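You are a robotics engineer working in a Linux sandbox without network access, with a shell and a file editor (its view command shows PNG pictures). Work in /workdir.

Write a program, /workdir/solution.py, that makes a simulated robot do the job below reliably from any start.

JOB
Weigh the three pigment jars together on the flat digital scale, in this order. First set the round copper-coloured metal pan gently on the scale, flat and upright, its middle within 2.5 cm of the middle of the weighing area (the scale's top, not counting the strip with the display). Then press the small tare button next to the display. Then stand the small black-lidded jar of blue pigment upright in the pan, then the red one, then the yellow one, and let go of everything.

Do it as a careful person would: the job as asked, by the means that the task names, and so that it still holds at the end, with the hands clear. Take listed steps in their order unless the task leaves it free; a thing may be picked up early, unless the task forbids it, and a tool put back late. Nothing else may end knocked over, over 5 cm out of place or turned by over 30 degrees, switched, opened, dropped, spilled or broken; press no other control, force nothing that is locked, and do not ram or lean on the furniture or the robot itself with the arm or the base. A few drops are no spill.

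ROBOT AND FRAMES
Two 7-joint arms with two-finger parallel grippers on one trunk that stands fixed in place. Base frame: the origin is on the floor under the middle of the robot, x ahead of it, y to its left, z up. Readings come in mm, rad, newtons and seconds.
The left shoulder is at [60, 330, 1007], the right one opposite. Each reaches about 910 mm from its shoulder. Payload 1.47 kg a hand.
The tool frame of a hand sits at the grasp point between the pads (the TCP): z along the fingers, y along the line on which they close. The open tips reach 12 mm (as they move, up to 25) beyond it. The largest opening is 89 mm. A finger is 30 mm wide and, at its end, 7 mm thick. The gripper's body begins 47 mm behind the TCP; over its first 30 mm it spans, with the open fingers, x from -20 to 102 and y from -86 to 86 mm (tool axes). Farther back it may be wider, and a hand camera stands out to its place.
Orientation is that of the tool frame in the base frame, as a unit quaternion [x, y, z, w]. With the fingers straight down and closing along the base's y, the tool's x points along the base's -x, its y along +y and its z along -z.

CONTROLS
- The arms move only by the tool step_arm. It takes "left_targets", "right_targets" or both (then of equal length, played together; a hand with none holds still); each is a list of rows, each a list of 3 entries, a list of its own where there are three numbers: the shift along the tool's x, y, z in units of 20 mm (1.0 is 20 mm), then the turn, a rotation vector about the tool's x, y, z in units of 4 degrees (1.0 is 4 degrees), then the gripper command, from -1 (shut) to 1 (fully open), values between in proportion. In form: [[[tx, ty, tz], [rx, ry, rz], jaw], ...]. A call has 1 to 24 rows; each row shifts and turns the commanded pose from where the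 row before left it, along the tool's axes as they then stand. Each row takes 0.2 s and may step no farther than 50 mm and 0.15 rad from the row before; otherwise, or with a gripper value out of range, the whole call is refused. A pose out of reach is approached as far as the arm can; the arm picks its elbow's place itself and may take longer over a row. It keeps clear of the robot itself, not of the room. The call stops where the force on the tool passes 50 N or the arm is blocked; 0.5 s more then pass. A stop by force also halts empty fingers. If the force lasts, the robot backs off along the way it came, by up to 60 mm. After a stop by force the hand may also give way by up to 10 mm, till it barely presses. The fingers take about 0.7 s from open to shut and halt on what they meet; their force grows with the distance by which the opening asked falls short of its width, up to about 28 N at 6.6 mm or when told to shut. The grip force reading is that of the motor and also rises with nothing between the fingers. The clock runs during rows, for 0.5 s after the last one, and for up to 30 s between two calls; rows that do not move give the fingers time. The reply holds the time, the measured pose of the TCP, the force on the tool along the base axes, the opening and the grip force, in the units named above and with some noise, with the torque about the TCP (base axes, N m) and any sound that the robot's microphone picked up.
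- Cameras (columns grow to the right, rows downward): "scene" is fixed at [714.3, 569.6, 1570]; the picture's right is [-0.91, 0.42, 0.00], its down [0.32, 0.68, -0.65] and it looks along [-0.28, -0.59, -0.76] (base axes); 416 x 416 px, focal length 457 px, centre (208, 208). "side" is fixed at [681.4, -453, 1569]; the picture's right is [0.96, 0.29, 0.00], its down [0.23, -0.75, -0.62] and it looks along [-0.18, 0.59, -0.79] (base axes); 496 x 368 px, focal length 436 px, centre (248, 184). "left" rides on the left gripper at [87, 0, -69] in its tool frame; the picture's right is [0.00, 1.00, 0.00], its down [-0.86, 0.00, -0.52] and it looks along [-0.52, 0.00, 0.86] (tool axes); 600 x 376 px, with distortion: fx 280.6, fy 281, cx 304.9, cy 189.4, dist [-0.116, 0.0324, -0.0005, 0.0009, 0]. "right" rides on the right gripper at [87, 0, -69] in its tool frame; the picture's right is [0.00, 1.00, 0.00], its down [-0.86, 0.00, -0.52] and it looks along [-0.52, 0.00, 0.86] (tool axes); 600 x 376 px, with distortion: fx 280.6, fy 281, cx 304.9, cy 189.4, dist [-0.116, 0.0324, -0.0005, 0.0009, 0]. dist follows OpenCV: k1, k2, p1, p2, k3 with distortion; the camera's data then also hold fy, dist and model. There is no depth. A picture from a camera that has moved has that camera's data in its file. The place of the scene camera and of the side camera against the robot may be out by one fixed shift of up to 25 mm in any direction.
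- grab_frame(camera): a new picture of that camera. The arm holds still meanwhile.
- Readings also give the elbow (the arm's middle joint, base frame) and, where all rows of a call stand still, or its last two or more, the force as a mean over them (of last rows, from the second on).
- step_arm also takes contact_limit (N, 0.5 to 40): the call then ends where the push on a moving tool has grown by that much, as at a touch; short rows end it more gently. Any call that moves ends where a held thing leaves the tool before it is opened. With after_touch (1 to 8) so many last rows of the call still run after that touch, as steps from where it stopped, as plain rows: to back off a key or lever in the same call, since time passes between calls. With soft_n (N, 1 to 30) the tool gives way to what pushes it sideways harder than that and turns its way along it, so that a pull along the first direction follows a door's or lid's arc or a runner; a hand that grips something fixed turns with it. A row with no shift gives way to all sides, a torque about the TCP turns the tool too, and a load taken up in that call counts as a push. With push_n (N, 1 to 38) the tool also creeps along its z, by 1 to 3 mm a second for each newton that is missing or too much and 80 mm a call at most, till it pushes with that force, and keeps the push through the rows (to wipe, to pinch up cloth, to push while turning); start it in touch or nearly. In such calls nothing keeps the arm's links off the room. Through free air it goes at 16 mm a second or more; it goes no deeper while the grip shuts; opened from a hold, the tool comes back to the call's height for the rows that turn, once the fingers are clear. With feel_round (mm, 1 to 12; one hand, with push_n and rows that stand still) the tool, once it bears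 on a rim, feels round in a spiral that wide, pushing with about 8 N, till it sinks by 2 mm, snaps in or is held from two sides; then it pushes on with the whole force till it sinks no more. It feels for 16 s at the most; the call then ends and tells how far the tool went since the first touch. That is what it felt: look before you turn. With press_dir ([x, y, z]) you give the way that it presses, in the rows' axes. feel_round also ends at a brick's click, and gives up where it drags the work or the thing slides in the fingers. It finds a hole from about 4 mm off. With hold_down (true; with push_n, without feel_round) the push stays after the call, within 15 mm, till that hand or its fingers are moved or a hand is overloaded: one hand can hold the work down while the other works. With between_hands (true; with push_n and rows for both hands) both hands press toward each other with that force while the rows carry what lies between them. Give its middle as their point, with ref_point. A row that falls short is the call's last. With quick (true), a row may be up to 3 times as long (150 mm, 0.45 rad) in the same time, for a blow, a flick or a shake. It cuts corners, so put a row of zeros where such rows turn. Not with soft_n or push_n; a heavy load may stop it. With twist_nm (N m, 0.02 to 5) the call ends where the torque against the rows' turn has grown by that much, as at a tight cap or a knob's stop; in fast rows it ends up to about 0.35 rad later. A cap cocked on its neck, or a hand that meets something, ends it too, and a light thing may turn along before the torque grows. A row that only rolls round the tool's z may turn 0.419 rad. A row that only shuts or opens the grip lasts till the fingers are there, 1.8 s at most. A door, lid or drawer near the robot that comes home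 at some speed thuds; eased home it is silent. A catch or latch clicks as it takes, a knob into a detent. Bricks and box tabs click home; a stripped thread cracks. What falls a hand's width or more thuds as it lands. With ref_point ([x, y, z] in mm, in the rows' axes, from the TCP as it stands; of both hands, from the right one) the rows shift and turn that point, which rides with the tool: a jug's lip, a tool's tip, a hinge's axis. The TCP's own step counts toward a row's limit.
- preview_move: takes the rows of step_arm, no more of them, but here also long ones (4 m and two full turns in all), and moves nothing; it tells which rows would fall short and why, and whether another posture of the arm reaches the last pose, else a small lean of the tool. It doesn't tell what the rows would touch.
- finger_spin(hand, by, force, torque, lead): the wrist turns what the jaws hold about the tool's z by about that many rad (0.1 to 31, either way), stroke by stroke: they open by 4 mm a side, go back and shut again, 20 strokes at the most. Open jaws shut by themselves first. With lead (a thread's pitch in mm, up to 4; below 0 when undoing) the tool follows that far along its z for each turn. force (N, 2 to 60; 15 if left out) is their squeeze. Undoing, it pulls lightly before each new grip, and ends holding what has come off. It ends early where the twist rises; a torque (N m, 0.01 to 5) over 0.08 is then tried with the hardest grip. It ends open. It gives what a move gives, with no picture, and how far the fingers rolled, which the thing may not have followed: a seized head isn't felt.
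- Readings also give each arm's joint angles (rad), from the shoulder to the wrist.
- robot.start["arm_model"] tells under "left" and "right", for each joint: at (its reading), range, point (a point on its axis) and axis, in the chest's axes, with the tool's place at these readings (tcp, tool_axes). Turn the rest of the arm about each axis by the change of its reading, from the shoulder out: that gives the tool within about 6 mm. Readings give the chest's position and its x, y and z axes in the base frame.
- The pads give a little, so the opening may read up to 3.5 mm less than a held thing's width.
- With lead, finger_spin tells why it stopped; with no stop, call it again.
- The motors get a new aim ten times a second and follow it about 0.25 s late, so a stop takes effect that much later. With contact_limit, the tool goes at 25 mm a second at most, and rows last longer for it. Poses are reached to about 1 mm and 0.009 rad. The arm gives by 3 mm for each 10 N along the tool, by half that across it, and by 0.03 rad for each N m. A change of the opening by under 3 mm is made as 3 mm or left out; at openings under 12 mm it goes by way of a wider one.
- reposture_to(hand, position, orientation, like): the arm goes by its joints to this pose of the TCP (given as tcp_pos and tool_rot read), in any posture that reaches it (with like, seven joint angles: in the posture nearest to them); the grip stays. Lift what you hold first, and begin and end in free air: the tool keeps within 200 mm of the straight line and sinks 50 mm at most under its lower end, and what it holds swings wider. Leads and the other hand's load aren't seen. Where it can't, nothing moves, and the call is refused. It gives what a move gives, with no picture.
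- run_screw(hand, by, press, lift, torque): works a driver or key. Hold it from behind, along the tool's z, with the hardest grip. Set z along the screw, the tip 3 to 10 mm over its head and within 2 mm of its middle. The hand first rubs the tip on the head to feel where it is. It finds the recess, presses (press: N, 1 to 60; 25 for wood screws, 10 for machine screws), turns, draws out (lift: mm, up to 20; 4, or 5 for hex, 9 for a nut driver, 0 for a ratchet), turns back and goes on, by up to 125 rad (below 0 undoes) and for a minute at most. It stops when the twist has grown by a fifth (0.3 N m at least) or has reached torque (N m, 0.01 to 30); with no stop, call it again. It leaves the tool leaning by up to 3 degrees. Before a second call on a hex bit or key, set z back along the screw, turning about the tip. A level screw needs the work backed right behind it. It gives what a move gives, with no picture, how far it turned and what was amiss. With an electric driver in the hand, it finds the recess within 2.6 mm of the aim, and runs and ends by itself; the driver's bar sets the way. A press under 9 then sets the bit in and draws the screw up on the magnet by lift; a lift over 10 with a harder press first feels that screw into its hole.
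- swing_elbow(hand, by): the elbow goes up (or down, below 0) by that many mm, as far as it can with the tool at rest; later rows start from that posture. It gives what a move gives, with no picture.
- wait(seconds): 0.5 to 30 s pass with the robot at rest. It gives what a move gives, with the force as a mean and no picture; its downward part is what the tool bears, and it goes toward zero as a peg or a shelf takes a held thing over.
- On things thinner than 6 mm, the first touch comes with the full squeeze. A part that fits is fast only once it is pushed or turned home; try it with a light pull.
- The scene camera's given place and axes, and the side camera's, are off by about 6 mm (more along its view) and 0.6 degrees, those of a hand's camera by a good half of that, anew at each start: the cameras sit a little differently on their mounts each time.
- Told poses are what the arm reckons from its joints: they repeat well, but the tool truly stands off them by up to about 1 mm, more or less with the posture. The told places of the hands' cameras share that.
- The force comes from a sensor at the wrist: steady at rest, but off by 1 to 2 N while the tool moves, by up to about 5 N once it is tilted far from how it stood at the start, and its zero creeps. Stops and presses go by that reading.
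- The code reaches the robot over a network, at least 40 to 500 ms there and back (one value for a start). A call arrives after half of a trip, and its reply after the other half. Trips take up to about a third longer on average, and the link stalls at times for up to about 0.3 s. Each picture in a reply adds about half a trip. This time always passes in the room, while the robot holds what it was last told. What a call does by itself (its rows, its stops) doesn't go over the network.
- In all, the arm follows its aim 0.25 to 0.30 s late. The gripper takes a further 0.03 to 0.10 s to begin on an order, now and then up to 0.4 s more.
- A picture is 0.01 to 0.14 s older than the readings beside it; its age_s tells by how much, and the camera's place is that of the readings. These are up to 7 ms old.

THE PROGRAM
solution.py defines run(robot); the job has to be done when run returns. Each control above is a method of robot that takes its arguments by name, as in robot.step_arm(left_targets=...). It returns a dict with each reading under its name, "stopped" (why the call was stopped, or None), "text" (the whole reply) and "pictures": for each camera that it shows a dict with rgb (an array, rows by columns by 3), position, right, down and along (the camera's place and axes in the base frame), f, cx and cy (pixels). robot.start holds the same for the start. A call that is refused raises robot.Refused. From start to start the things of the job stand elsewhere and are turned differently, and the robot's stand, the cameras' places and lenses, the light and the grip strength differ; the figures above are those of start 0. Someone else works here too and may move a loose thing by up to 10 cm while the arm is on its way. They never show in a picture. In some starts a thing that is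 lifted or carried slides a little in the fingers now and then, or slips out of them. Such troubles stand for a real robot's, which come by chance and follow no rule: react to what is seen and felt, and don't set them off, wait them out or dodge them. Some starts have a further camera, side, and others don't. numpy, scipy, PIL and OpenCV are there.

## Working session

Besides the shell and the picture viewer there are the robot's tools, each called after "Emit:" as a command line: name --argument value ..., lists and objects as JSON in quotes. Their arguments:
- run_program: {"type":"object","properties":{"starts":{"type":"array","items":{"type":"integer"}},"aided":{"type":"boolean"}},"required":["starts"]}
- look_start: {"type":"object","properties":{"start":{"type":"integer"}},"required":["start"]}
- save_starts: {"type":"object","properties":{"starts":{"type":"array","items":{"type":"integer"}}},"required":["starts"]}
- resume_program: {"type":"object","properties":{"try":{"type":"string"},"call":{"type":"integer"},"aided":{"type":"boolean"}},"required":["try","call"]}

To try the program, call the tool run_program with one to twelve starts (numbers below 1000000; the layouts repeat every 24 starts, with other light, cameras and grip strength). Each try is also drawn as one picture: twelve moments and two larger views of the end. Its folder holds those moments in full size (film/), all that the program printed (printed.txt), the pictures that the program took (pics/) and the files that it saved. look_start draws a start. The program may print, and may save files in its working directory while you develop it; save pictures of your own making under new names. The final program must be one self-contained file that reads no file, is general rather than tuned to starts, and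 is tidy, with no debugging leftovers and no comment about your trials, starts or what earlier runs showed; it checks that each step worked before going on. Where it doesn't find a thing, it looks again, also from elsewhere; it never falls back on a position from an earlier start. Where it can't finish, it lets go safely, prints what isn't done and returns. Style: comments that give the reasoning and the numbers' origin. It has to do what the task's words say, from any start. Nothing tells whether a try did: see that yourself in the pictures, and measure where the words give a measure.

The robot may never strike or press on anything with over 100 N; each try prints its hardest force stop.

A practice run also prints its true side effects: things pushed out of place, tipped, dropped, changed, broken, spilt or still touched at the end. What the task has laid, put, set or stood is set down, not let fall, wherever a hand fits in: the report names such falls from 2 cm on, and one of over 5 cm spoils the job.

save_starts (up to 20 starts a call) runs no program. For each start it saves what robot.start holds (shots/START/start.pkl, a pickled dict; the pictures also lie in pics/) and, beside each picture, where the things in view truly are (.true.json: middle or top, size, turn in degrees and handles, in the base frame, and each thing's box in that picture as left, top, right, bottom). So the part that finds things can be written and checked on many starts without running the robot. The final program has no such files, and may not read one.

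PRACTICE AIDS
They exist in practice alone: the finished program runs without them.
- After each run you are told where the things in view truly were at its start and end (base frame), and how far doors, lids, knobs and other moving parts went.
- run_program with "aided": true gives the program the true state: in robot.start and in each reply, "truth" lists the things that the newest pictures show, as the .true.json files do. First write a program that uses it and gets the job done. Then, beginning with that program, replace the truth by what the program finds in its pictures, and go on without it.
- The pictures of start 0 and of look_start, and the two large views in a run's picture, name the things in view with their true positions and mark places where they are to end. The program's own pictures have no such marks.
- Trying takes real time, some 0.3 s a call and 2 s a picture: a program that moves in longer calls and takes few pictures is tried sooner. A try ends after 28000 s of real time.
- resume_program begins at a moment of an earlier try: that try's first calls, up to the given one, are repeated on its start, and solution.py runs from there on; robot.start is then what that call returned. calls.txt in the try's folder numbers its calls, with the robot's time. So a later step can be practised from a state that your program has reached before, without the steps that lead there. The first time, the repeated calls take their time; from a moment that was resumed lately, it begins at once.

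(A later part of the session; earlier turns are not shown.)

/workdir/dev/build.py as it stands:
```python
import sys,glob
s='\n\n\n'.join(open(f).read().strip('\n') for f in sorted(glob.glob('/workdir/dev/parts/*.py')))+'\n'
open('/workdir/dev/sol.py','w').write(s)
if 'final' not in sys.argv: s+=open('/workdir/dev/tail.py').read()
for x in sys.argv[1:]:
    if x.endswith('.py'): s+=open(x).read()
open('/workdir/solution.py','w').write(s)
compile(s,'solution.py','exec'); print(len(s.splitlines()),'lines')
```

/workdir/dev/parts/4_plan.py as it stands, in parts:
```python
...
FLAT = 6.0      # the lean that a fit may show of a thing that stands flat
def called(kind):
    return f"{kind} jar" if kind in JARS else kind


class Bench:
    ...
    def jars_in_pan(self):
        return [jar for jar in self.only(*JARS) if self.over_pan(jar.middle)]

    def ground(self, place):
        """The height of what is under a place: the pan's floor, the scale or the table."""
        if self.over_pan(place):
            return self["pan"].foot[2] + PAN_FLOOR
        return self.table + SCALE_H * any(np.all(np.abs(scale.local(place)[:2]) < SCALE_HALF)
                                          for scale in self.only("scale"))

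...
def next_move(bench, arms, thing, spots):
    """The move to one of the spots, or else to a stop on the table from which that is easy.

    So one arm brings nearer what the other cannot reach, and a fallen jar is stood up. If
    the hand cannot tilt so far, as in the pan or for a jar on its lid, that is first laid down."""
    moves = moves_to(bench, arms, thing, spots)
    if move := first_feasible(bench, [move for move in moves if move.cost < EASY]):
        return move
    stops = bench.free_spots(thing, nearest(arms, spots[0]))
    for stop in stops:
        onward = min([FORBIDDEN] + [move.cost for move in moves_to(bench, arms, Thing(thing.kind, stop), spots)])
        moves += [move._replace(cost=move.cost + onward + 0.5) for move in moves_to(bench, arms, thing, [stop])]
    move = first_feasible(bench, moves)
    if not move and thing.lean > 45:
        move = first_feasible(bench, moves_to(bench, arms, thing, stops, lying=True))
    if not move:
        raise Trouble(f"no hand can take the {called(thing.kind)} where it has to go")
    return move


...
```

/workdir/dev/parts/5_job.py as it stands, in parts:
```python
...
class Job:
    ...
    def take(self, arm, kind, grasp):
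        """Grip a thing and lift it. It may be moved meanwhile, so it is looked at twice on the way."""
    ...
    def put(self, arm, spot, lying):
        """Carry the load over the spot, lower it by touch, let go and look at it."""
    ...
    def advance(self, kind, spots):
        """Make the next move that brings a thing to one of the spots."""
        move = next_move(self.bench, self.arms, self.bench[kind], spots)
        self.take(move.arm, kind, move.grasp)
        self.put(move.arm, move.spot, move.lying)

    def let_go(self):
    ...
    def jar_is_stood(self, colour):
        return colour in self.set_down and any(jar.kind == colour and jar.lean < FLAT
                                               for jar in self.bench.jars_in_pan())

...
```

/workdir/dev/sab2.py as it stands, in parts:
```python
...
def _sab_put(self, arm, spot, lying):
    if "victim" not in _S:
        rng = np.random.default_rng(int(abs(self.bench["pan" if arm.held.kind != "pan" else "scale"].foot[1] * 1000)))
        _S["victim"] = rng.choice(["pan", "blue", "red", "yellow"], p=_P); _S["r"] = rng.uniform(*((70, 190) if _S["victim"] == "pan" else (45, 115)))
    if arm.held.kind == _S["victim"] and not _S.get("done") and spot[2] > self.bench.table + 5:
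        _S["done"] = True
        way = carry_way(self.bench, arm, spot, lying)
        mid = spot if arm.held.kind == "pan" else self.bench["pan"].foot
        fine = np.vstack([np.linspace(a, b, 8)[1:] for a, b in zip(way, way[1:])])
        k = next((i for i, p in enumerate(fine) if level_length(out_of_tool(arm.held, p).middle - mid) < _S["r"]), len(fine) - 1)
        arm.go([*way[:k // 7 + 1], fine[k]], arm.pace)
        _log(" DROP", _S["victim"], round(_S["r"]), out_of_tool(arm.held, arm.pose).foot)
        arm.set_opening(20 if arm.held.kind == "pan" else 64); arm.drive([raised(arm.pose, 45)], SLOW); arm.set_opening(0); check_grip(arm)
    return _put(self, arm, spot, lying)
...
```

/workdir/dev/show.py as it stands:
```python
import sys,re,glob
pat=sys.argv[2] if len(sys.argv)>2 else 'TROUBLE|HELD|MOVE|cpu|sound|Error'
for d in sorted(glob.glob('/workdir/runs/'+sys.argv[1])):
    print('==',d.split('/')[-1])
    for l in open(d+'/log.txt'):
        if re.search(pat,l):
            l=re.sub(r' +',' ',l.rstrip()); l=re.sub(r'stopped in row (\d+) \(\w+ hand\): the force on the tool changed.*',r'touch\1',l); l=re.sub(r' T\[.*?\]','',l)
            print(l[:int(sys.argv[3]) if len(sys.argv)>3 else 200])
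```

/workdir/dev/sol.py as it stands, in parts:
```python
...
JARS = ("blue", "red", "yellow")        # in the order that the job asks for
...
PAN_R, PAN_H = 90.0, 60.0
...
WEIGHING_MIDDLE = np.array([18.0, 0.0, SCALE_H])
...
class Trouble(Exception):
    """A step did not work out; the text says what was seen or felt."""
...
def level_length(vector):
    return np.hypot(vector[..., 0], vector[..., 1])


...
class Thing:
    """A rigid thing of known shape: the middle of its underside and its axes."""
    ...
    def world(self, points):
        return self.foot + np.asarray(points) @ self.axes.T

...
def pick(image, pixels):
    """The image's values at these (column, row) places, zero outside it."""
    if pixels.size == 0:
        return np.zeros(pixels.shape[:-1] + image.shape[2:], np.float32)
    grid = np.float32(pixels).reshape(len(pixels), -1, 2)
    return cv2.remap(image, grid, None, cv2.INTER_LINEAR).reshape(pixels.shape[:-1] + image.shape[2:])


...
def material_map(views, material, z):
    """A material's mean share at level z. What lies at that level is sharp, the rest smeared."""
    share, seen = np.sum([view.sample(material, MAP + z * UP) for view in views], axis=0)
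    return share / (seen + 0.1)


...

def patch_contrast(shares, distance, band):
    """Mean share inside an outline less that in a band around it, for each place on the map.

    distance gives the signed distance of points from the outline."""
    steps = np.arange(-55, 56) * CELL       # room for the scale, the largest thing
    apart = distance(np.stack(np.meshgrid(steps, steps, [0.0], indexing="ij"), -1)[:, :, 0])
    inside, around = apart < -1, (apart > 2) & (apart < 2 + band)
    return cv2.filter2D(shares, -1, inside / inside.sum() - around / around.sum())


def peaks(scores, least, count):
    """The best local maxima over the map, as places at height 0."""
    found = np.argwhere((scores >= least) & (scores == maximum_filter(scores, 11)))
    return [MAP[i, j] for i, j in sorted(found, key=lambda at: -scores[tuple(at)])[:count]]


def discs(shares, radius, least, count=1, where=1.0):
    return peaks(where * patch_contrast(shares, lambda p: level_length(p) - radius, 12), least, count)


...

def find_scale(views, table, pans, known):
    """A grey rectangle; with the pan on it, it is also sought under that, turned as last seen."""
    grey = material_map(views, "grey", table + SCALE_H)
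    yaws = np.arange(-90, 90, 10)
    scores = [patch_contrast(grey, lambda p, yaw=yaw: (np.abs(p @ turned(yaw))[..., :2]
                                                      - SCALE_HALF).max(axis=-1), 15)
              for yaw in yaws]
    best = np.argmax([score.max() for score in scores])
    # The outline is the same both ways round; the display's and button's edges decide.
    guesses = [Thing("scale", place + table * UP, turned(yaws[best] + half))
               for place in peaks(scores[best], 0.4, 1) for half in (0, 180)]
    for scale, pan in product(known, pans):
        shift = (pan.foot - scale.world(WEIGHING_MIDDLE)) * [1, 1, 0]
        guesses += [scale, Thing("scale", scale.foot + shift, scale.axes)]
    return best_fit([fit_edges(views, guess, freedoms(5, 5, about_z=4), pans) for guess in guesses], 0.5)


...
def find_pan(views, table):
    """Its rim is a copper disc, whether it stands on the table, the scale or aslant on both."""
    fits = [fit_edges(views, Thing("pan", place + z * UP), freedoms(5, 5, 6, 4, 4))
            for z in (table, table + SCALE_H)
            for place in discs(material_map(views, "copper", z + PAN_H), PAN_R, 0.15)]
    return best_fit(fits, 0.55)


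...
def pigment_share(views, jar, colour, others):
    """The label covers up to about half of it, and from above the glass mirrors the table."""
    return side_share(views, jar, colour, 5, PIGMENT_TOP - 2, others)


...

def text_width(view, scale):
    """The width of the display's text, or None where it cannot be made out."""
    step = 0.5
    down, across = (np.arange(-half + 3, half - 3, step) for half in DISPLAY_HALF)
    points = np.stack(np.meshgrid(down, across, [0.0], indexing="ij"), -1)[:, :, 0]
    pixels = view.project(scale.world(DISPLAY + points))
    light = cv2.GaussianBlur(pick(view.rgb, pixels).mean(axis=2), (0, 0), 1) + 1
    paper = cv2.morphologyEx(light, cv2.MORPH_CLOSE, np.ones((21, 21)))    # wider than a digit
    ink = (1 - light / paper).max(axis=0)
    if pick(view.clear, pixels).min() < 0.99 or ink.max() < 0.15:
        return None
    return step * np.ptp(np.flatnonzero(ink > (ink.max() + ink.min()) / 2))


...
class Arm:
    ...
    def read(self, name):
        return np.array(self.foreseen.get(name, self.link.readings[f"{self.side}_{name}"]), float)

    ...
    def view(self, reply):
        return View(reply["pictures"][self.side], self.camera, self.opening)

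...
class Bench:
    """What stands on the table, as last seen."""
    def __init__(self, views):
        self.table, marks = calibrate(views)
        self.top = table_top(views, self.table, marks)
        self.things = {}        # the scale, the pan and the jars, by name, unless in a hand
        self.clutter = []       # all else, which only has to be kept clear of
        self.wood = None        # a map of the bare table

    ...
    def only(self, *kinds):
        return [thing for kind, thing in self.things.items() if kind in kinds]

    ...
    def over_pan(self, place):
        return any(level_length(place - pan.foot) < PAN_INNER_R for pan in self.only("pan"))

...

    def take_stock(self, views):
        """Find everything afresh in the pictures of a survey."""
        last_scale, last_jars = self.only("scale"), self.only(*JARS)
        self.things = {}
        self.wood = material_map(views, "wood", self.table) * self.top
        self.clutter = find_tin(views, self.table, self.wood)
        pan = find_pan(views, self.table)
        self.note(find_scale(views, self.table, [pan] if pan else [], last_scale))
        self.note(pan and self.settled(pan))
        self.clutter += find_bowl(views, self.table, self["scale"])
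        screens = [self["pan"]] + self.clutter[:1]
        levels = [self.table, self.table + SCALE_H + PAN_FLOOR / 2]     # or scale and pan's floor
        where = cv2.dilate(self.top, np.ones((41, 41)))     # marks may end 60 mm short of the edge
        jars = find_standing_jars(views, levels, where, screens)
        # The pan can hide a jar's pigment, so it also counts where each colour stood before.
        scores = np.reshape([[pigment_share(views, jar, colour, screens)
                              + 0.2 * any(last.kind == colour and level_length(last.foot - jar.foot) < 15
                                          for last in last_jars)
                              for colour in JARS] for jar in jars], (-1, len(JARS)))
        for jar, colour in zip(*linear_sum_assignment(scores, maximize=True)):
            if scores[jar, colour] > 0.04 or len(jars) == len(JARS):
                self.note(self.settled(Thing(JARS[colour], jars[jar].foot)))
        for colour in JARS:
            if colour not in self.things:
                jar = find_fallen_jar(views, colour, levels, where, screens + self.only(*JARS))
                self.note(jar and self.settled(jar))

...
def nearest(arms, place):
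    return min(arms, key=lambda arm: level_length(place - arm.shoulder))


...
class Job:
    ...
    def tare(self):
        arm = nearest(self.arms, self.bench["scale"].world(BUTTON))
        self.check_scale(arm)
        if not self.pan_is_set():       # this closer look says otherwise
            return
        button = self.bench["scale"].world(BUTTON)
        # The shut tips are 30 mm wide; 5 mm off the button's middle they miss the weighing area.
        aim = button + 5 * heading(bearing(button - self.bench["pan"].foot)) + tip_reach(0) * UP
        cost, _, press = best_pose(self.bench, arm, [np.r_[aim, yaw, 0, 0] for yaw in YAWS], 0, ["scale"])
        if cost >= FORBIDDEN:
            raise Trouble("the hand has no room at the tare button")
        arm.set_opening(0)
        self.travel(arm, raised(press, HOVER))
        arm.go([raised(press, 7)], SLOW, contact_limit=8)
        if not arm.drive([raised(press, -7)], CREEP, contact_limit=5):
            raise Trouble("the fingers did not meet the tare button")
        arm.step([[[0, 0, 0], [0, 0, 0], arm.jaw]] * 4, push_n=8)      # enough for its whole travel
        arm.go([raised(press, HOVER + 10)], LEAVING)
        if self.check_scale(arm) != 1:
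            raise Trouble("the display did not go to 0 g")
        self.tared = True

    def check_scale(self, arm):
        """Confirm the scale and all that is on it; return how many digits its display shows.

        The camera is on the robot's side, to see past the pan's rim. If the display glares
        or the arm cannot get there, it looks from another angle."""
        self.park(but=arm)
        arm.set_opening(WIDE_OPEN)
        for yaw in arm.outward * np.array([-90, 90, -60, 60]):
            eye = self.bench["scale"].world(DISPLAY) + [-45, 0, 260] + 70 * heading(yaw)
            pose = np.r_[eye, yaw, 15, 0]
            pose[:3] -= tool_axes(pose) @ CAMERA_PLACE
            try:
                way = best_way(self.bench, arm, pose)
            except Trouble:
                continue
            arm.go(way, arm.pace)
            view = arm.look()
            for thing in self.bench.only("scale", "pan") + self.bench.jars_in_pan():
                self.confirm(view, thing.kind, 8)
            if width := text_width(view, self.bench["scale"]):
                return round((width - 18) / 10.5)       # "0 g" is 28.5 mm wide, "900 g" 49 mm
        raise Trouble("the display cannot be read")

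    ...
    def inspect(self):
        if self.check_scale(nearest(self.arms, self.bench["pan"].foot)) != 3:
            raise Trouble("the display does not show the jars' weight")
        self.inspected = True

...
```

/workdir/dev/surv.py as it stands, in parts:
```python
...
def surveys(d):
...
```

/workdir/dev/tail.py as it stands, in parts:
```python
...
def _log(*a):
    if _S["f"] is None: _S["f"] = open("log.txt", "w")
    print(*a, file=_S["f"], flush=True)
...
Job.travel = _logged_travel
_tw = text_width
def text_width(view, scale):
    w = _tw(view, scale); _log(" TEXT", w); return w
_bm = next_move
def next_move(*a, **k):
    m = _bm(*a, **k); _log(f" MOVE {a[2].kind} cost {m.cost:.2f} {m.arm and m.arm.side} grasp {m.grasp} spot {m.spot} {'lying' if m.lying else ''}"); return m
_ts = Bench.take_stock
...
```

View /workdir/dev/a.png

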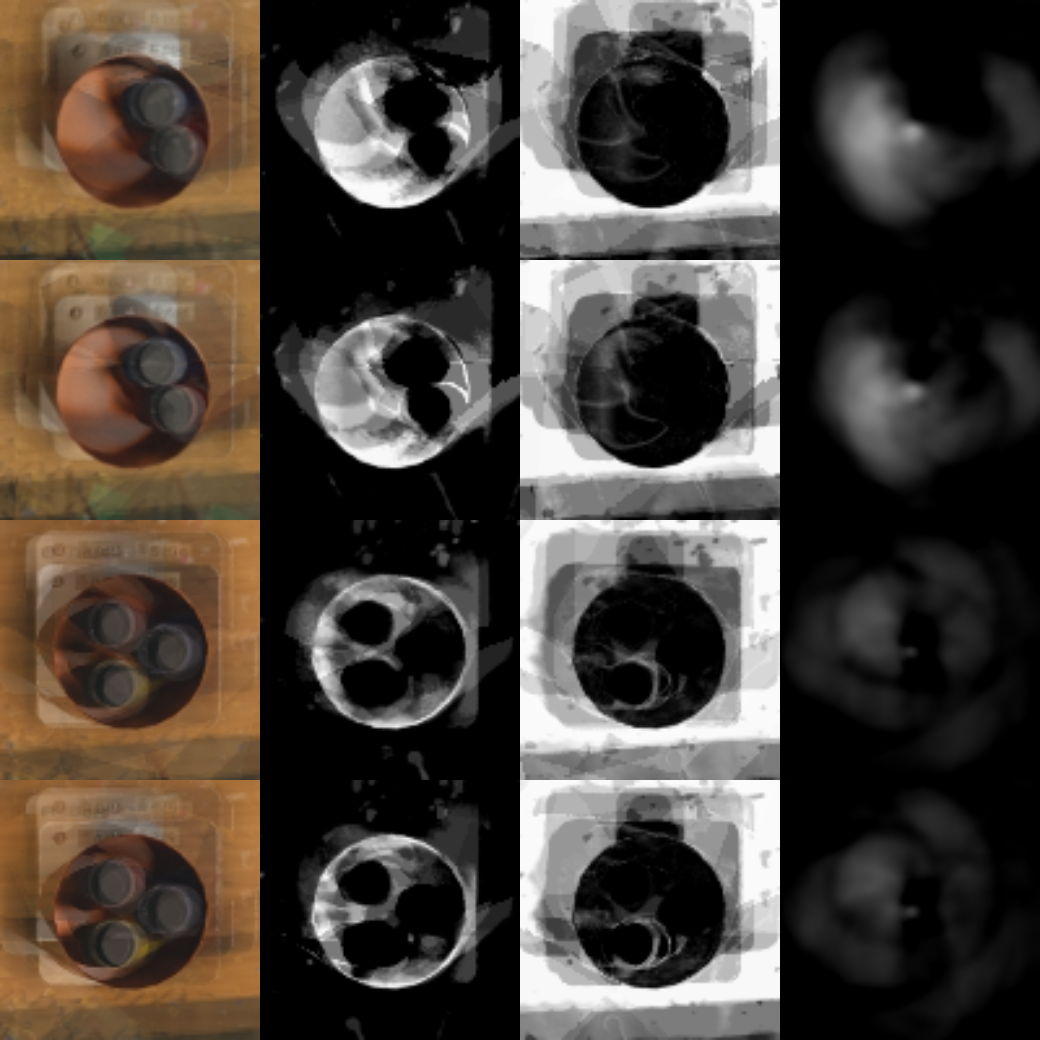

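```bash
cd /workdir/dev; python3 - <<'E'
def sub(p,a,b):
    s=open(p).read(); assert s.count(a)==1,(p,a,s.count(a)); open(p,'w').write(s.replace(a,b))
p='parts/2_vision.py'
sub(p,'''def patch_contrast(shares, distance, band):
    """Mean share inside an outline less that in a band around it, for each place on the map.
''','''def patch_contrast(shares, distance, band, depth=np.inf):
    """Mean share inside an outline, to this depth, less that in a band around it, all over the map.
''')
sub(p,'''    inside, around = apart < -1, (apart > 2) & (apart < 2 + band)''','''    inside, around = (apart < -1) & (apart > -1 - depth), (apart > 2) & (apart < 2 + band)''')
sub(p,'''def discs(shares, radius, least, count=1, where=1.0):
    return peaks(where * patch_contrast(shares, lambda p: level_length(p) - radius, 12), least, count)''','''def discs(shares, radius, least, count=1, where=1.0, depth=np.inf):
    contrast = patch_contrast(shares, lambda p: level_length(p) - radius, 12, depth)
    return peaks(where * contrast, least, count)''')
sub(p,'''    """Its rim is a copper disc, whether it stands on the table, the scale or aslant on both."""''','''    """Its rim is a copper ring, whatever is in it; it may stand on the table, the scale or both."""''')
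sub(p,'''for place in discs(material_map(views, "copper", z + PAN_H), PAN_R, 0.15)]''','''for place in discs(material_map(views, "copper", z + PAN_H), PAN_R, 0.1, 2, depth=12)]''')
sub(p,'''    if pick(view.clear, pixels).min() < 0.99 or ink.max() < 0.15:
        return None
    return step * np.ptp(np.flatnonzero(ink > (ink.max() + ink.min()) / 2))''','''    # Strokes take about 0.8 of the light, less in a glare; the picture's grain takes up to 0.15.
    if pick(view.clear, pixels).min() < 0.99 or ink.max() < 0.4:
        return None
    return step * np.ptp(np.flatnonzero(ink > 0.22))''')
sub(p,'''def text_width(view, scale):
    """The width of the display's text, or None where it cannot be made out."""''','''def digit_count(view, scale):
    """How many digits the display shows, or None where it cannot be made out."""''')
sub(p,'''    return step * np.ptp(np.flatnonzero(ink > 0.22))''','''    width = step * np.ptp(np.flatnonzero(ink > 0.22))
    return round((width - 18.5) / 10.3)     # "0 g" is 29 mm wide, "900 g" 49.5 mm''')
p='parts/4_plan.py'
sub(p,'''        self.clutter = []       # all else''','''        self.earlier = {}       # the same before the last survey, with what that has missed
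        self.clutter = []       # all else''')
sub(p,'''        last_scale, last_jars = self.only("scale"), self.only(*JARS)
        self.things = {}
''','''        self.earlier, self.things = {**self.earlier, **self.things}, {}
''')
sub(p,'''[pan] if pan else [], last_scale))''','''[pan] if pan else [], self.earlier.get("scale")))''')
sub(p,'''        scores = np.reshape([[pigment_share(views, jar, colour, screens)
                              + 0.2 * any(last.kind == colour and level_length(last.foot - jar.foot) < 15
                                          for last in last_jars)
                              for colour in JARS] for jar in jars], (-1, len(JARS)))''','''        scores = np.reshape([[pigment_share(views, jar, colour, screens) + 0.2 * self.stood_at(colour, jar.foot)
                              for colour in JARS] for jar in jars], (-1, len(JARS)))''')
sub(p,'''    def take_stock(self, views):''','''    def stood_at(self, kind, place):
        return kind in self.earlier and level_length(self.earlier[kind].foot - place) < 15

    def take_stock(self, views):''')
p='parts/2_vision.py'
sub(p,'''def find_scale(views, table, pans, known):''','''def find_scale(views, table, pans, earlier):''')
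sub(p,'''    for scale, pan in product(known, pans):
        shift = (pan.foot - scale.world(WEIGHING_MIDDLE)) * [1, 1, 0]
        guesses += [scale, Thing("scale", scale.foot + shift, scale.axes)]''','''    for pan in pans if earlier else []:
        shift = (pan.foot - earlier.world(WEIGHING_MIDDLE)) * [1, 1, 0]
        guesses += [earlier, Thing("scale", earlier.foot + shift, earlier.axes)]''')
p='parts/5_job.py'
sub(p,'''        if self.check_scale(arm) != 1:
            raise Trouble("the display did not go to 0 g")
''','''        self.check_scale(arm, digits=1)     # "0 g"
''')
sub(p,'''    def check_scale(self, arm):
        """Confirm the scale and all that is on it; return how many digits its display shows.
''','''    def check_scale(self, arm, digits=None):
        """Confirm the scale, all that is on it and, if given, how many digits its display shows.
''')
sub(p,'''            if width := text_width(view, self.bench["scale"]):
                return round((width - 18) / 10.5)       # "0 g" is 28.5 mm wide, "900 g" 49 mm
        raise Trouble("the display cannot be read")''','''            if digits in (None, digit_count(view, self.bench["scale"])):
                return
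        raise Trouble("the display is not seen to show what it should")''')
sub(p,'''        if self.check_scale(nearest(self.arms, self.bench["pan"].foot)) != 3:
            raise Trouble("the display does not show the jars' weight")
''','''        self.check_scale(nearest(self.arms, self.bench["pan"].foot), digits=3)      # "570 g"
''')
p='tail.py'
sub(p,'''_tw = text_width
def text_width(view, scale):''','''_tw = digit_count
def digit_count(view, scale):''')
E
python3 build.py; nproc
cat > t9.py <<'E'
from surv import *
from multiprocessing import Pool
import sol
def one(d):
 o=[]; B=None; n=0
 for e,V,table,T in surveys(d):
  t=time.time(); n+=1
  try:
    B=B or Bench(V); B.take_stock(V)
  except Trouble as x: o.append(f'{d[-11:]} #{e} {x}'); continue
  J=[t for t in T if t['name']=='pigment jar']; s=f'{d[-11:]} #{e} {time.time()-t:.0f}s'; bad=False
  for c,name in [('pan','warmer pan'),('scale','kitchen scale')]+[(c,'pigment jar') for c in JARS]:
    if c not in B.things: s+=f' | {c} MISSING'; bad=True; continue
    j=B[c]; TT=[t for t in T if t['name']==name]
    if not TT: s+=f' | {c} ?'; continue
    tj=min(TT,key=lambda t:np.linalg.norm(t['centre']-j.middle)); err=np.linalg.norm(tj['centre']-j.middle)
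    s+=f" | {c[0]}{'P' if c in JARS and B.over_pan(j.middle) else ''} e{err:.0f} l{j.lean:.0f}/{tj['tilt']}"
    bad|=err>4 or abs(j.lean-tj['tilt'])>5
  if bad or 'all' in sys.argv: o.append(s)
 return '\n'.join(o+[f'{d[-11:]}: {n} surveys'])
with Pool(2) as P: print('\n'.join(P.map(one,sorted(sum([glob.glob('/workdir/runs/'+a) for a in sys.argv[1:]],[])),1)))
E
time python3 t9.py '014_*'
```

```text
1641 lines
2
/014_start0: 17 surveys
/014_start1: 3 surveys
014_start11: 2 surveys
/014_start2: 2 surveys
/014_start3: 2 surveys
/014_start6: 4 surveys
/014_start7: 16 surveys
/014_start8 #124 13s | p e1 l0/0 | s e2 l0/0 | blue MISSING | r e1 l0/0 | y e1 l0/0
/014_start8 #144 12s | p e1 l0/0 | s e1 l0/0 | blue MISSING | r e1 l0/0 | y e2 l0/0
/014_start8 #164 12s | p e1 l0/0 | s e1 l0/0 | blue MISSING | r e1 l0/0 | y e1 l0/0
/014_start8 #184 10s | p e1 l0/0 | s e1 l0/0 | blue MISSING | r e1 l0/0 | y e1 l0/0
/014_start8 #204 11s | p e1 l0/0 | s e1 l0/0 | blue MISSING | r e1 l0/0 | y e1 l0/0
/014_start8 #224 11s | p e1 l0/0 | s e2 l0/0 | blue MISSING | r e1 l0/0 | y e1 l0/0
/014_start8 #244 10s | p e1 l0/0 | s e1 l0/0 | blue MISSING | r e1 l0/0 | y e1 l0/0
/014_start8: 9 surveys
real	3m20.970s
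user	5m55.489s
sys	0m0.968s
```

```bash
cd /workdir/dev; python3 - <<'E'
def sub(p,a,b):
    s=open(p).read(); assert s.count(a)==1,(p,a,s.count(a)); open(p,'w').write(s.replace(a,b))
p='parts/4_plan.py'
sub(p,'''    """The move to one of the spots, or else to a stop on the table from which that is easy.
''','''    """The move to one of the spots, else to a stop on the table from which that is easy, or None.
''')
sub(p,'''    if not move:
        raise Trouble(f"no hand can take the {called(thing.kind)} where it has to go")
''','')
sub(p,'''    def ground(self, place):''','''    def stands_in_pan(self, kind):
        return any(jar.kind == kind and jar.lean < FLAT for jar in self.jars_in_pan())

    def ground(self, place):''')
p='parts/5_job.py'
sub(p,'''        move = next_move(self.bench, self.arms, self.bench[kind], spots)
        self.take(move.arm, kind, move.grasp)
        self.put(move.arm, move.spot, move.lying)
''','''        if move := next_move(self.bench, self.arms, self.bench[kind], spots):
            self.take(move.arm, kind, move.grasp)
            self.put(move.arm, move.spot, move.lying)
        elif self.bench.stands_in_pan(kind):    # it slipped in, and the fingers don't fit round it
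            self.set_down.add(kind)
        else:
            raise Trouble(f"no hand can take the {called(kind)} where it has to go")
''')
sub(p,'''        return colour in self.set_down and any(jar.kind == colour and jar.lean < FLAT
                                               for jar in self.bench.jars_in_pan())''','''        return colour in self.set_down and self.bench.stands_in_pan(colour)''')
p='tail.py'
sub(p,'''    m = _bm(*a, **k); _log(f" MOVE''','''    m = _bm(*a, **k); _log(" MOVE none" if not m else f" MOVE''')
E
python3 build.py; cd ../runs;  for d in 009* 010* 012* 013* 014_start6; do grep -H -A1 "HELD" $d/log.txt | awk '/HELD/{s=$0; gsub(/.*\[/,"",s); gsub(/\]/,"",s); split(s,a," "); p=(a[3]+0>4); h=$0; next} p&&/#/{print h; print "     ", substr($0,1,110); p=0}' ; done | head -50
```

```text
1645 lines
009_start4/log.txt:  HELD off(tool) [-6.  1. 38.] 0
      009_start4/log.txt-  #63 t119 step r n22  [ 704.6 -224.2  915.2    9.9   10.    -0.3] F[-0.5 -0.2 -1.4] T[ 2. 
009_start4/log.txt:  HELD off(tool) [-6.  0. 35.] 0
      009_start4/log.txt-  #66 t126 step r n3  [ 683.4 -421.2  866.4    9.8   10.4   -0.6] F[-5.4  4.3 37.6] T[-21. 
010_start4/log.txt:  HELD off(tool) [-0.  1.  7.] 0
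      010_start4/log.txt-  #62 t126 step r n22  [ 709.1 -222.3  967.2    9.6   -0.1   -0.1] F[-0.2 -0.3 -1.5] T[ 4. 
012_start16/log.txt:  HELD off(tool) [ 4. -0. 23.] 0
      012_start16/log.txt-  #99 t212 step l n24  [464.7 120.3 914.  -10.   -0.1  -0. ] F[-0.1 -0.2 -1.9] T[ 2. -3. -
012_start17/log.txt:  HELD off(tool) [ -4. -15.  50.] 17
      012_start17/log.txt-  #34 t80 step r n20  [654.4 -71.6 896.6  10.1  -0.3  -6.5] F[-0.3 -0.6 -6.8] T[35. -3. -2
012_start17/log.txt:  HELD off(tool) [ 1. -2. 30.] 0
      012_start17/log.txt-  #37 t86 step r n11 12.0 [654.1 -72.5 852.    9.9  -0.5  -6.7] F[-1.5 -0.4 -3.5] T[ 34. -
012_start19/log.txt:  HELD off(tool) [-18.   1.  21.] 1
      012_start19/log.txt-  #148 t323 step r n24  [718.   -4.5 968.2  15.9  20.   -0.1] F[ 0.1 -0.2 -1.2] T[4. 6. 1.
013_start19/log.txt:  HELD off(tool) [-1.  0. 17.] 0
      013_start19/log.txt-  #159 t314 step r n6  [445.5  42.5 852.1  60.1   0.1  -0.5] F[ 0.  -0.2 -1.2] T[5. 2. 0.]
013_start19/log.txt:  HELD off(tool) [-42. -13. 109.] 0
      013_start19/log.txt-  #204 t399 step r n16  [683.7  34.8 947.3  29.9  20.    0.3] F[ 0.1 -0.3  0.2] T[6. 6. 2.
013_start41/log.txt:  HELD off(tool) [ 0. -2. 16.] 4
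      013_start41/log.txt-  #45 t86 step r n2  [554.  -62.5 862.8   9.9   0.2  -7.5] F[ 0.1  0.7 -8.5] T[53. 14.  0.
013_start41/log.txt:  HELD off(tool) [ 0.  0. 10.] 1
      013_start41/log.txt-  #46 t88 step r n13 12.0 [554.1 -62.3 851.    9.9   0.3  -7.7] F[ 0.3 -0.4 -6.5] T[65. 14
014_start6/log.txt:  HELD off(tool) [ 63.  53. 118.] 0
      014_start6/log.txt-  #122 t259 step r n2  [ 569.1 -217.3  959.8   73.5   10.3    0.3] F[-0.1 -0.1  0.4] T[ 0. 
014_start6/log.txt:  HELD off(tool) [ 55.  53. 162.] 0
      014_start6/log.txt-  #123 t261 step r n10  [ 568.9 -217.4 1004.9   73.5   10.3    0.3] F[ 0.  -0.2  0.3] T[2. 
014_start6/log.txt:  HELD off(tool) [37. -7. 44.] 90
      014_start6/log.txt-  #158 t338 step r n21  [ 424.9 -200.2  862.4  -59.8  -23.3    0.3] F[-1.1  0.7  9. ] T[1. 
014_start6/log.txt:  HELD off(tool) [-8. -0. 41.] 90
      014_start6/log.txt-  #191 t416 step r n21  [ 378.  -130.2  851.5  127.8   32.4   -0.2] F[-0.7 -0.4  5.7] T[-11
```

```bash
cd /workdir/dev; python3 show.py '014_start[12]' 'DROP|TROUBLE|MOVE|HELD|TRUTH|^   (pan|scale)|TEXT' 150 | awk '/==/{p=0; print} /DROP/{p=1} p'; sed -i 's/_P = .*/_P = [0.45, 0.15, 0.2, 0.2]/; s/(70, 190)/(85, 165)/; s/(45, 115)/(45, 85)/' sab2.py; python3 build.py sab2.py
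```

```text
== 014_start1
 DROP yellow 90 [647.3 -92. 908.5]
 HELD off(tool) [ 99. 3. 105.] 0
 HELD off(tool) [ 99. 3. 151.] 0
 TROUBLE the yellow jar has slipped out
 TRUTH pigment jar [638.0, -35.0, 808.0] 90
 scale [ 650. -181.9 779.4] lean 0 err [ 0. 0.1 -0.6] tilt 0
 pan [ 667.1 -180.1 797.4] lean 0 err [ 0.1 -0.1 -0.6] tilt 0
 MOVE yellow cost 3.86 left grasp [636.7 -28.2 813.4 100.4 -30. 0. ] spot [525. 20. 779.4]
 HELD off(tool) [-0. -1. -1.] 90
 HELD off(tool) [-0. -1. -2.] 2
 TRUTH pigment jar [530.0, 12.0, 816.0] 0
 MOVE yellow cost 0.73 right grasp [530.2 13.9 829.4 -30. 0. 0. ] spot [ 644.3 -146.1 803.4]
 HELD off(tool) [ 3. 0. -0.] 0
 TRUTH pigment jar [647.0, -148.0, 840.0] 0
 TEXT 48.5
== 014_start2
 DROP pan 74 [ 593. -152.2 820.8]
 HELD off(tool) [-3. -4. 23.] 0
 HELD off(tool) [ -3. -10. 68.] 0
 TROUBLE the pan has slipped out
 TRUTH warmer pan [590.0, -151.0, 828.0] 0
 scale [ 648.1 -151.8 780.5] lean 0 err [-0.9 -1.8 0.5] tilt 0
 pan [ 588.4 -150.4 798.5] lean 0 err [-1.6 0.6 0.5] tilt 0
 MOVE pan cost 0.21 right grasp [ 603.2 -234.1 840.5 10. 0. 8. ] spot [ 666.1 -151.8 798.5]
 HELD off(tool) [1. 3. 0.] 1
 HELD off(tool) [1. 2. 6.] 1
 HELD off(tool) [2. 1. 2.] 0
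 TRUTH warmer pan [668.0, -153.0, 828.0] 0
 TEXT 48.5
 TEXT 28.5
 MOVE blue cost 1.27 right grasp [636.7 115.8 830.5 40. 20. 0. ] spot [ 707.4 -143.4 804.5]
 TRUTH pigment jar [706.0, -143.0, 840.0] 0
 MOVE red cost 1.94 left grasp [635.1 256.9 830.5 -70. 20. 0. ] spot [ 637.1 -126.1 804.5]
 TRUTH pigment jar [636.0, -125.0, 840.0] 0
 MOVE yellow cost 1.55 right grasp [491.8 151.8 830.5 60. 0. 0. ] spot [ 655.9 -192.5 804.5]
 HELD off(tool) [ 1. 0. 12.] 0
 TRUTH pigment jar [659.0, -191.0, 840.0] 0
 TEXT 48.5
1664 lines
```

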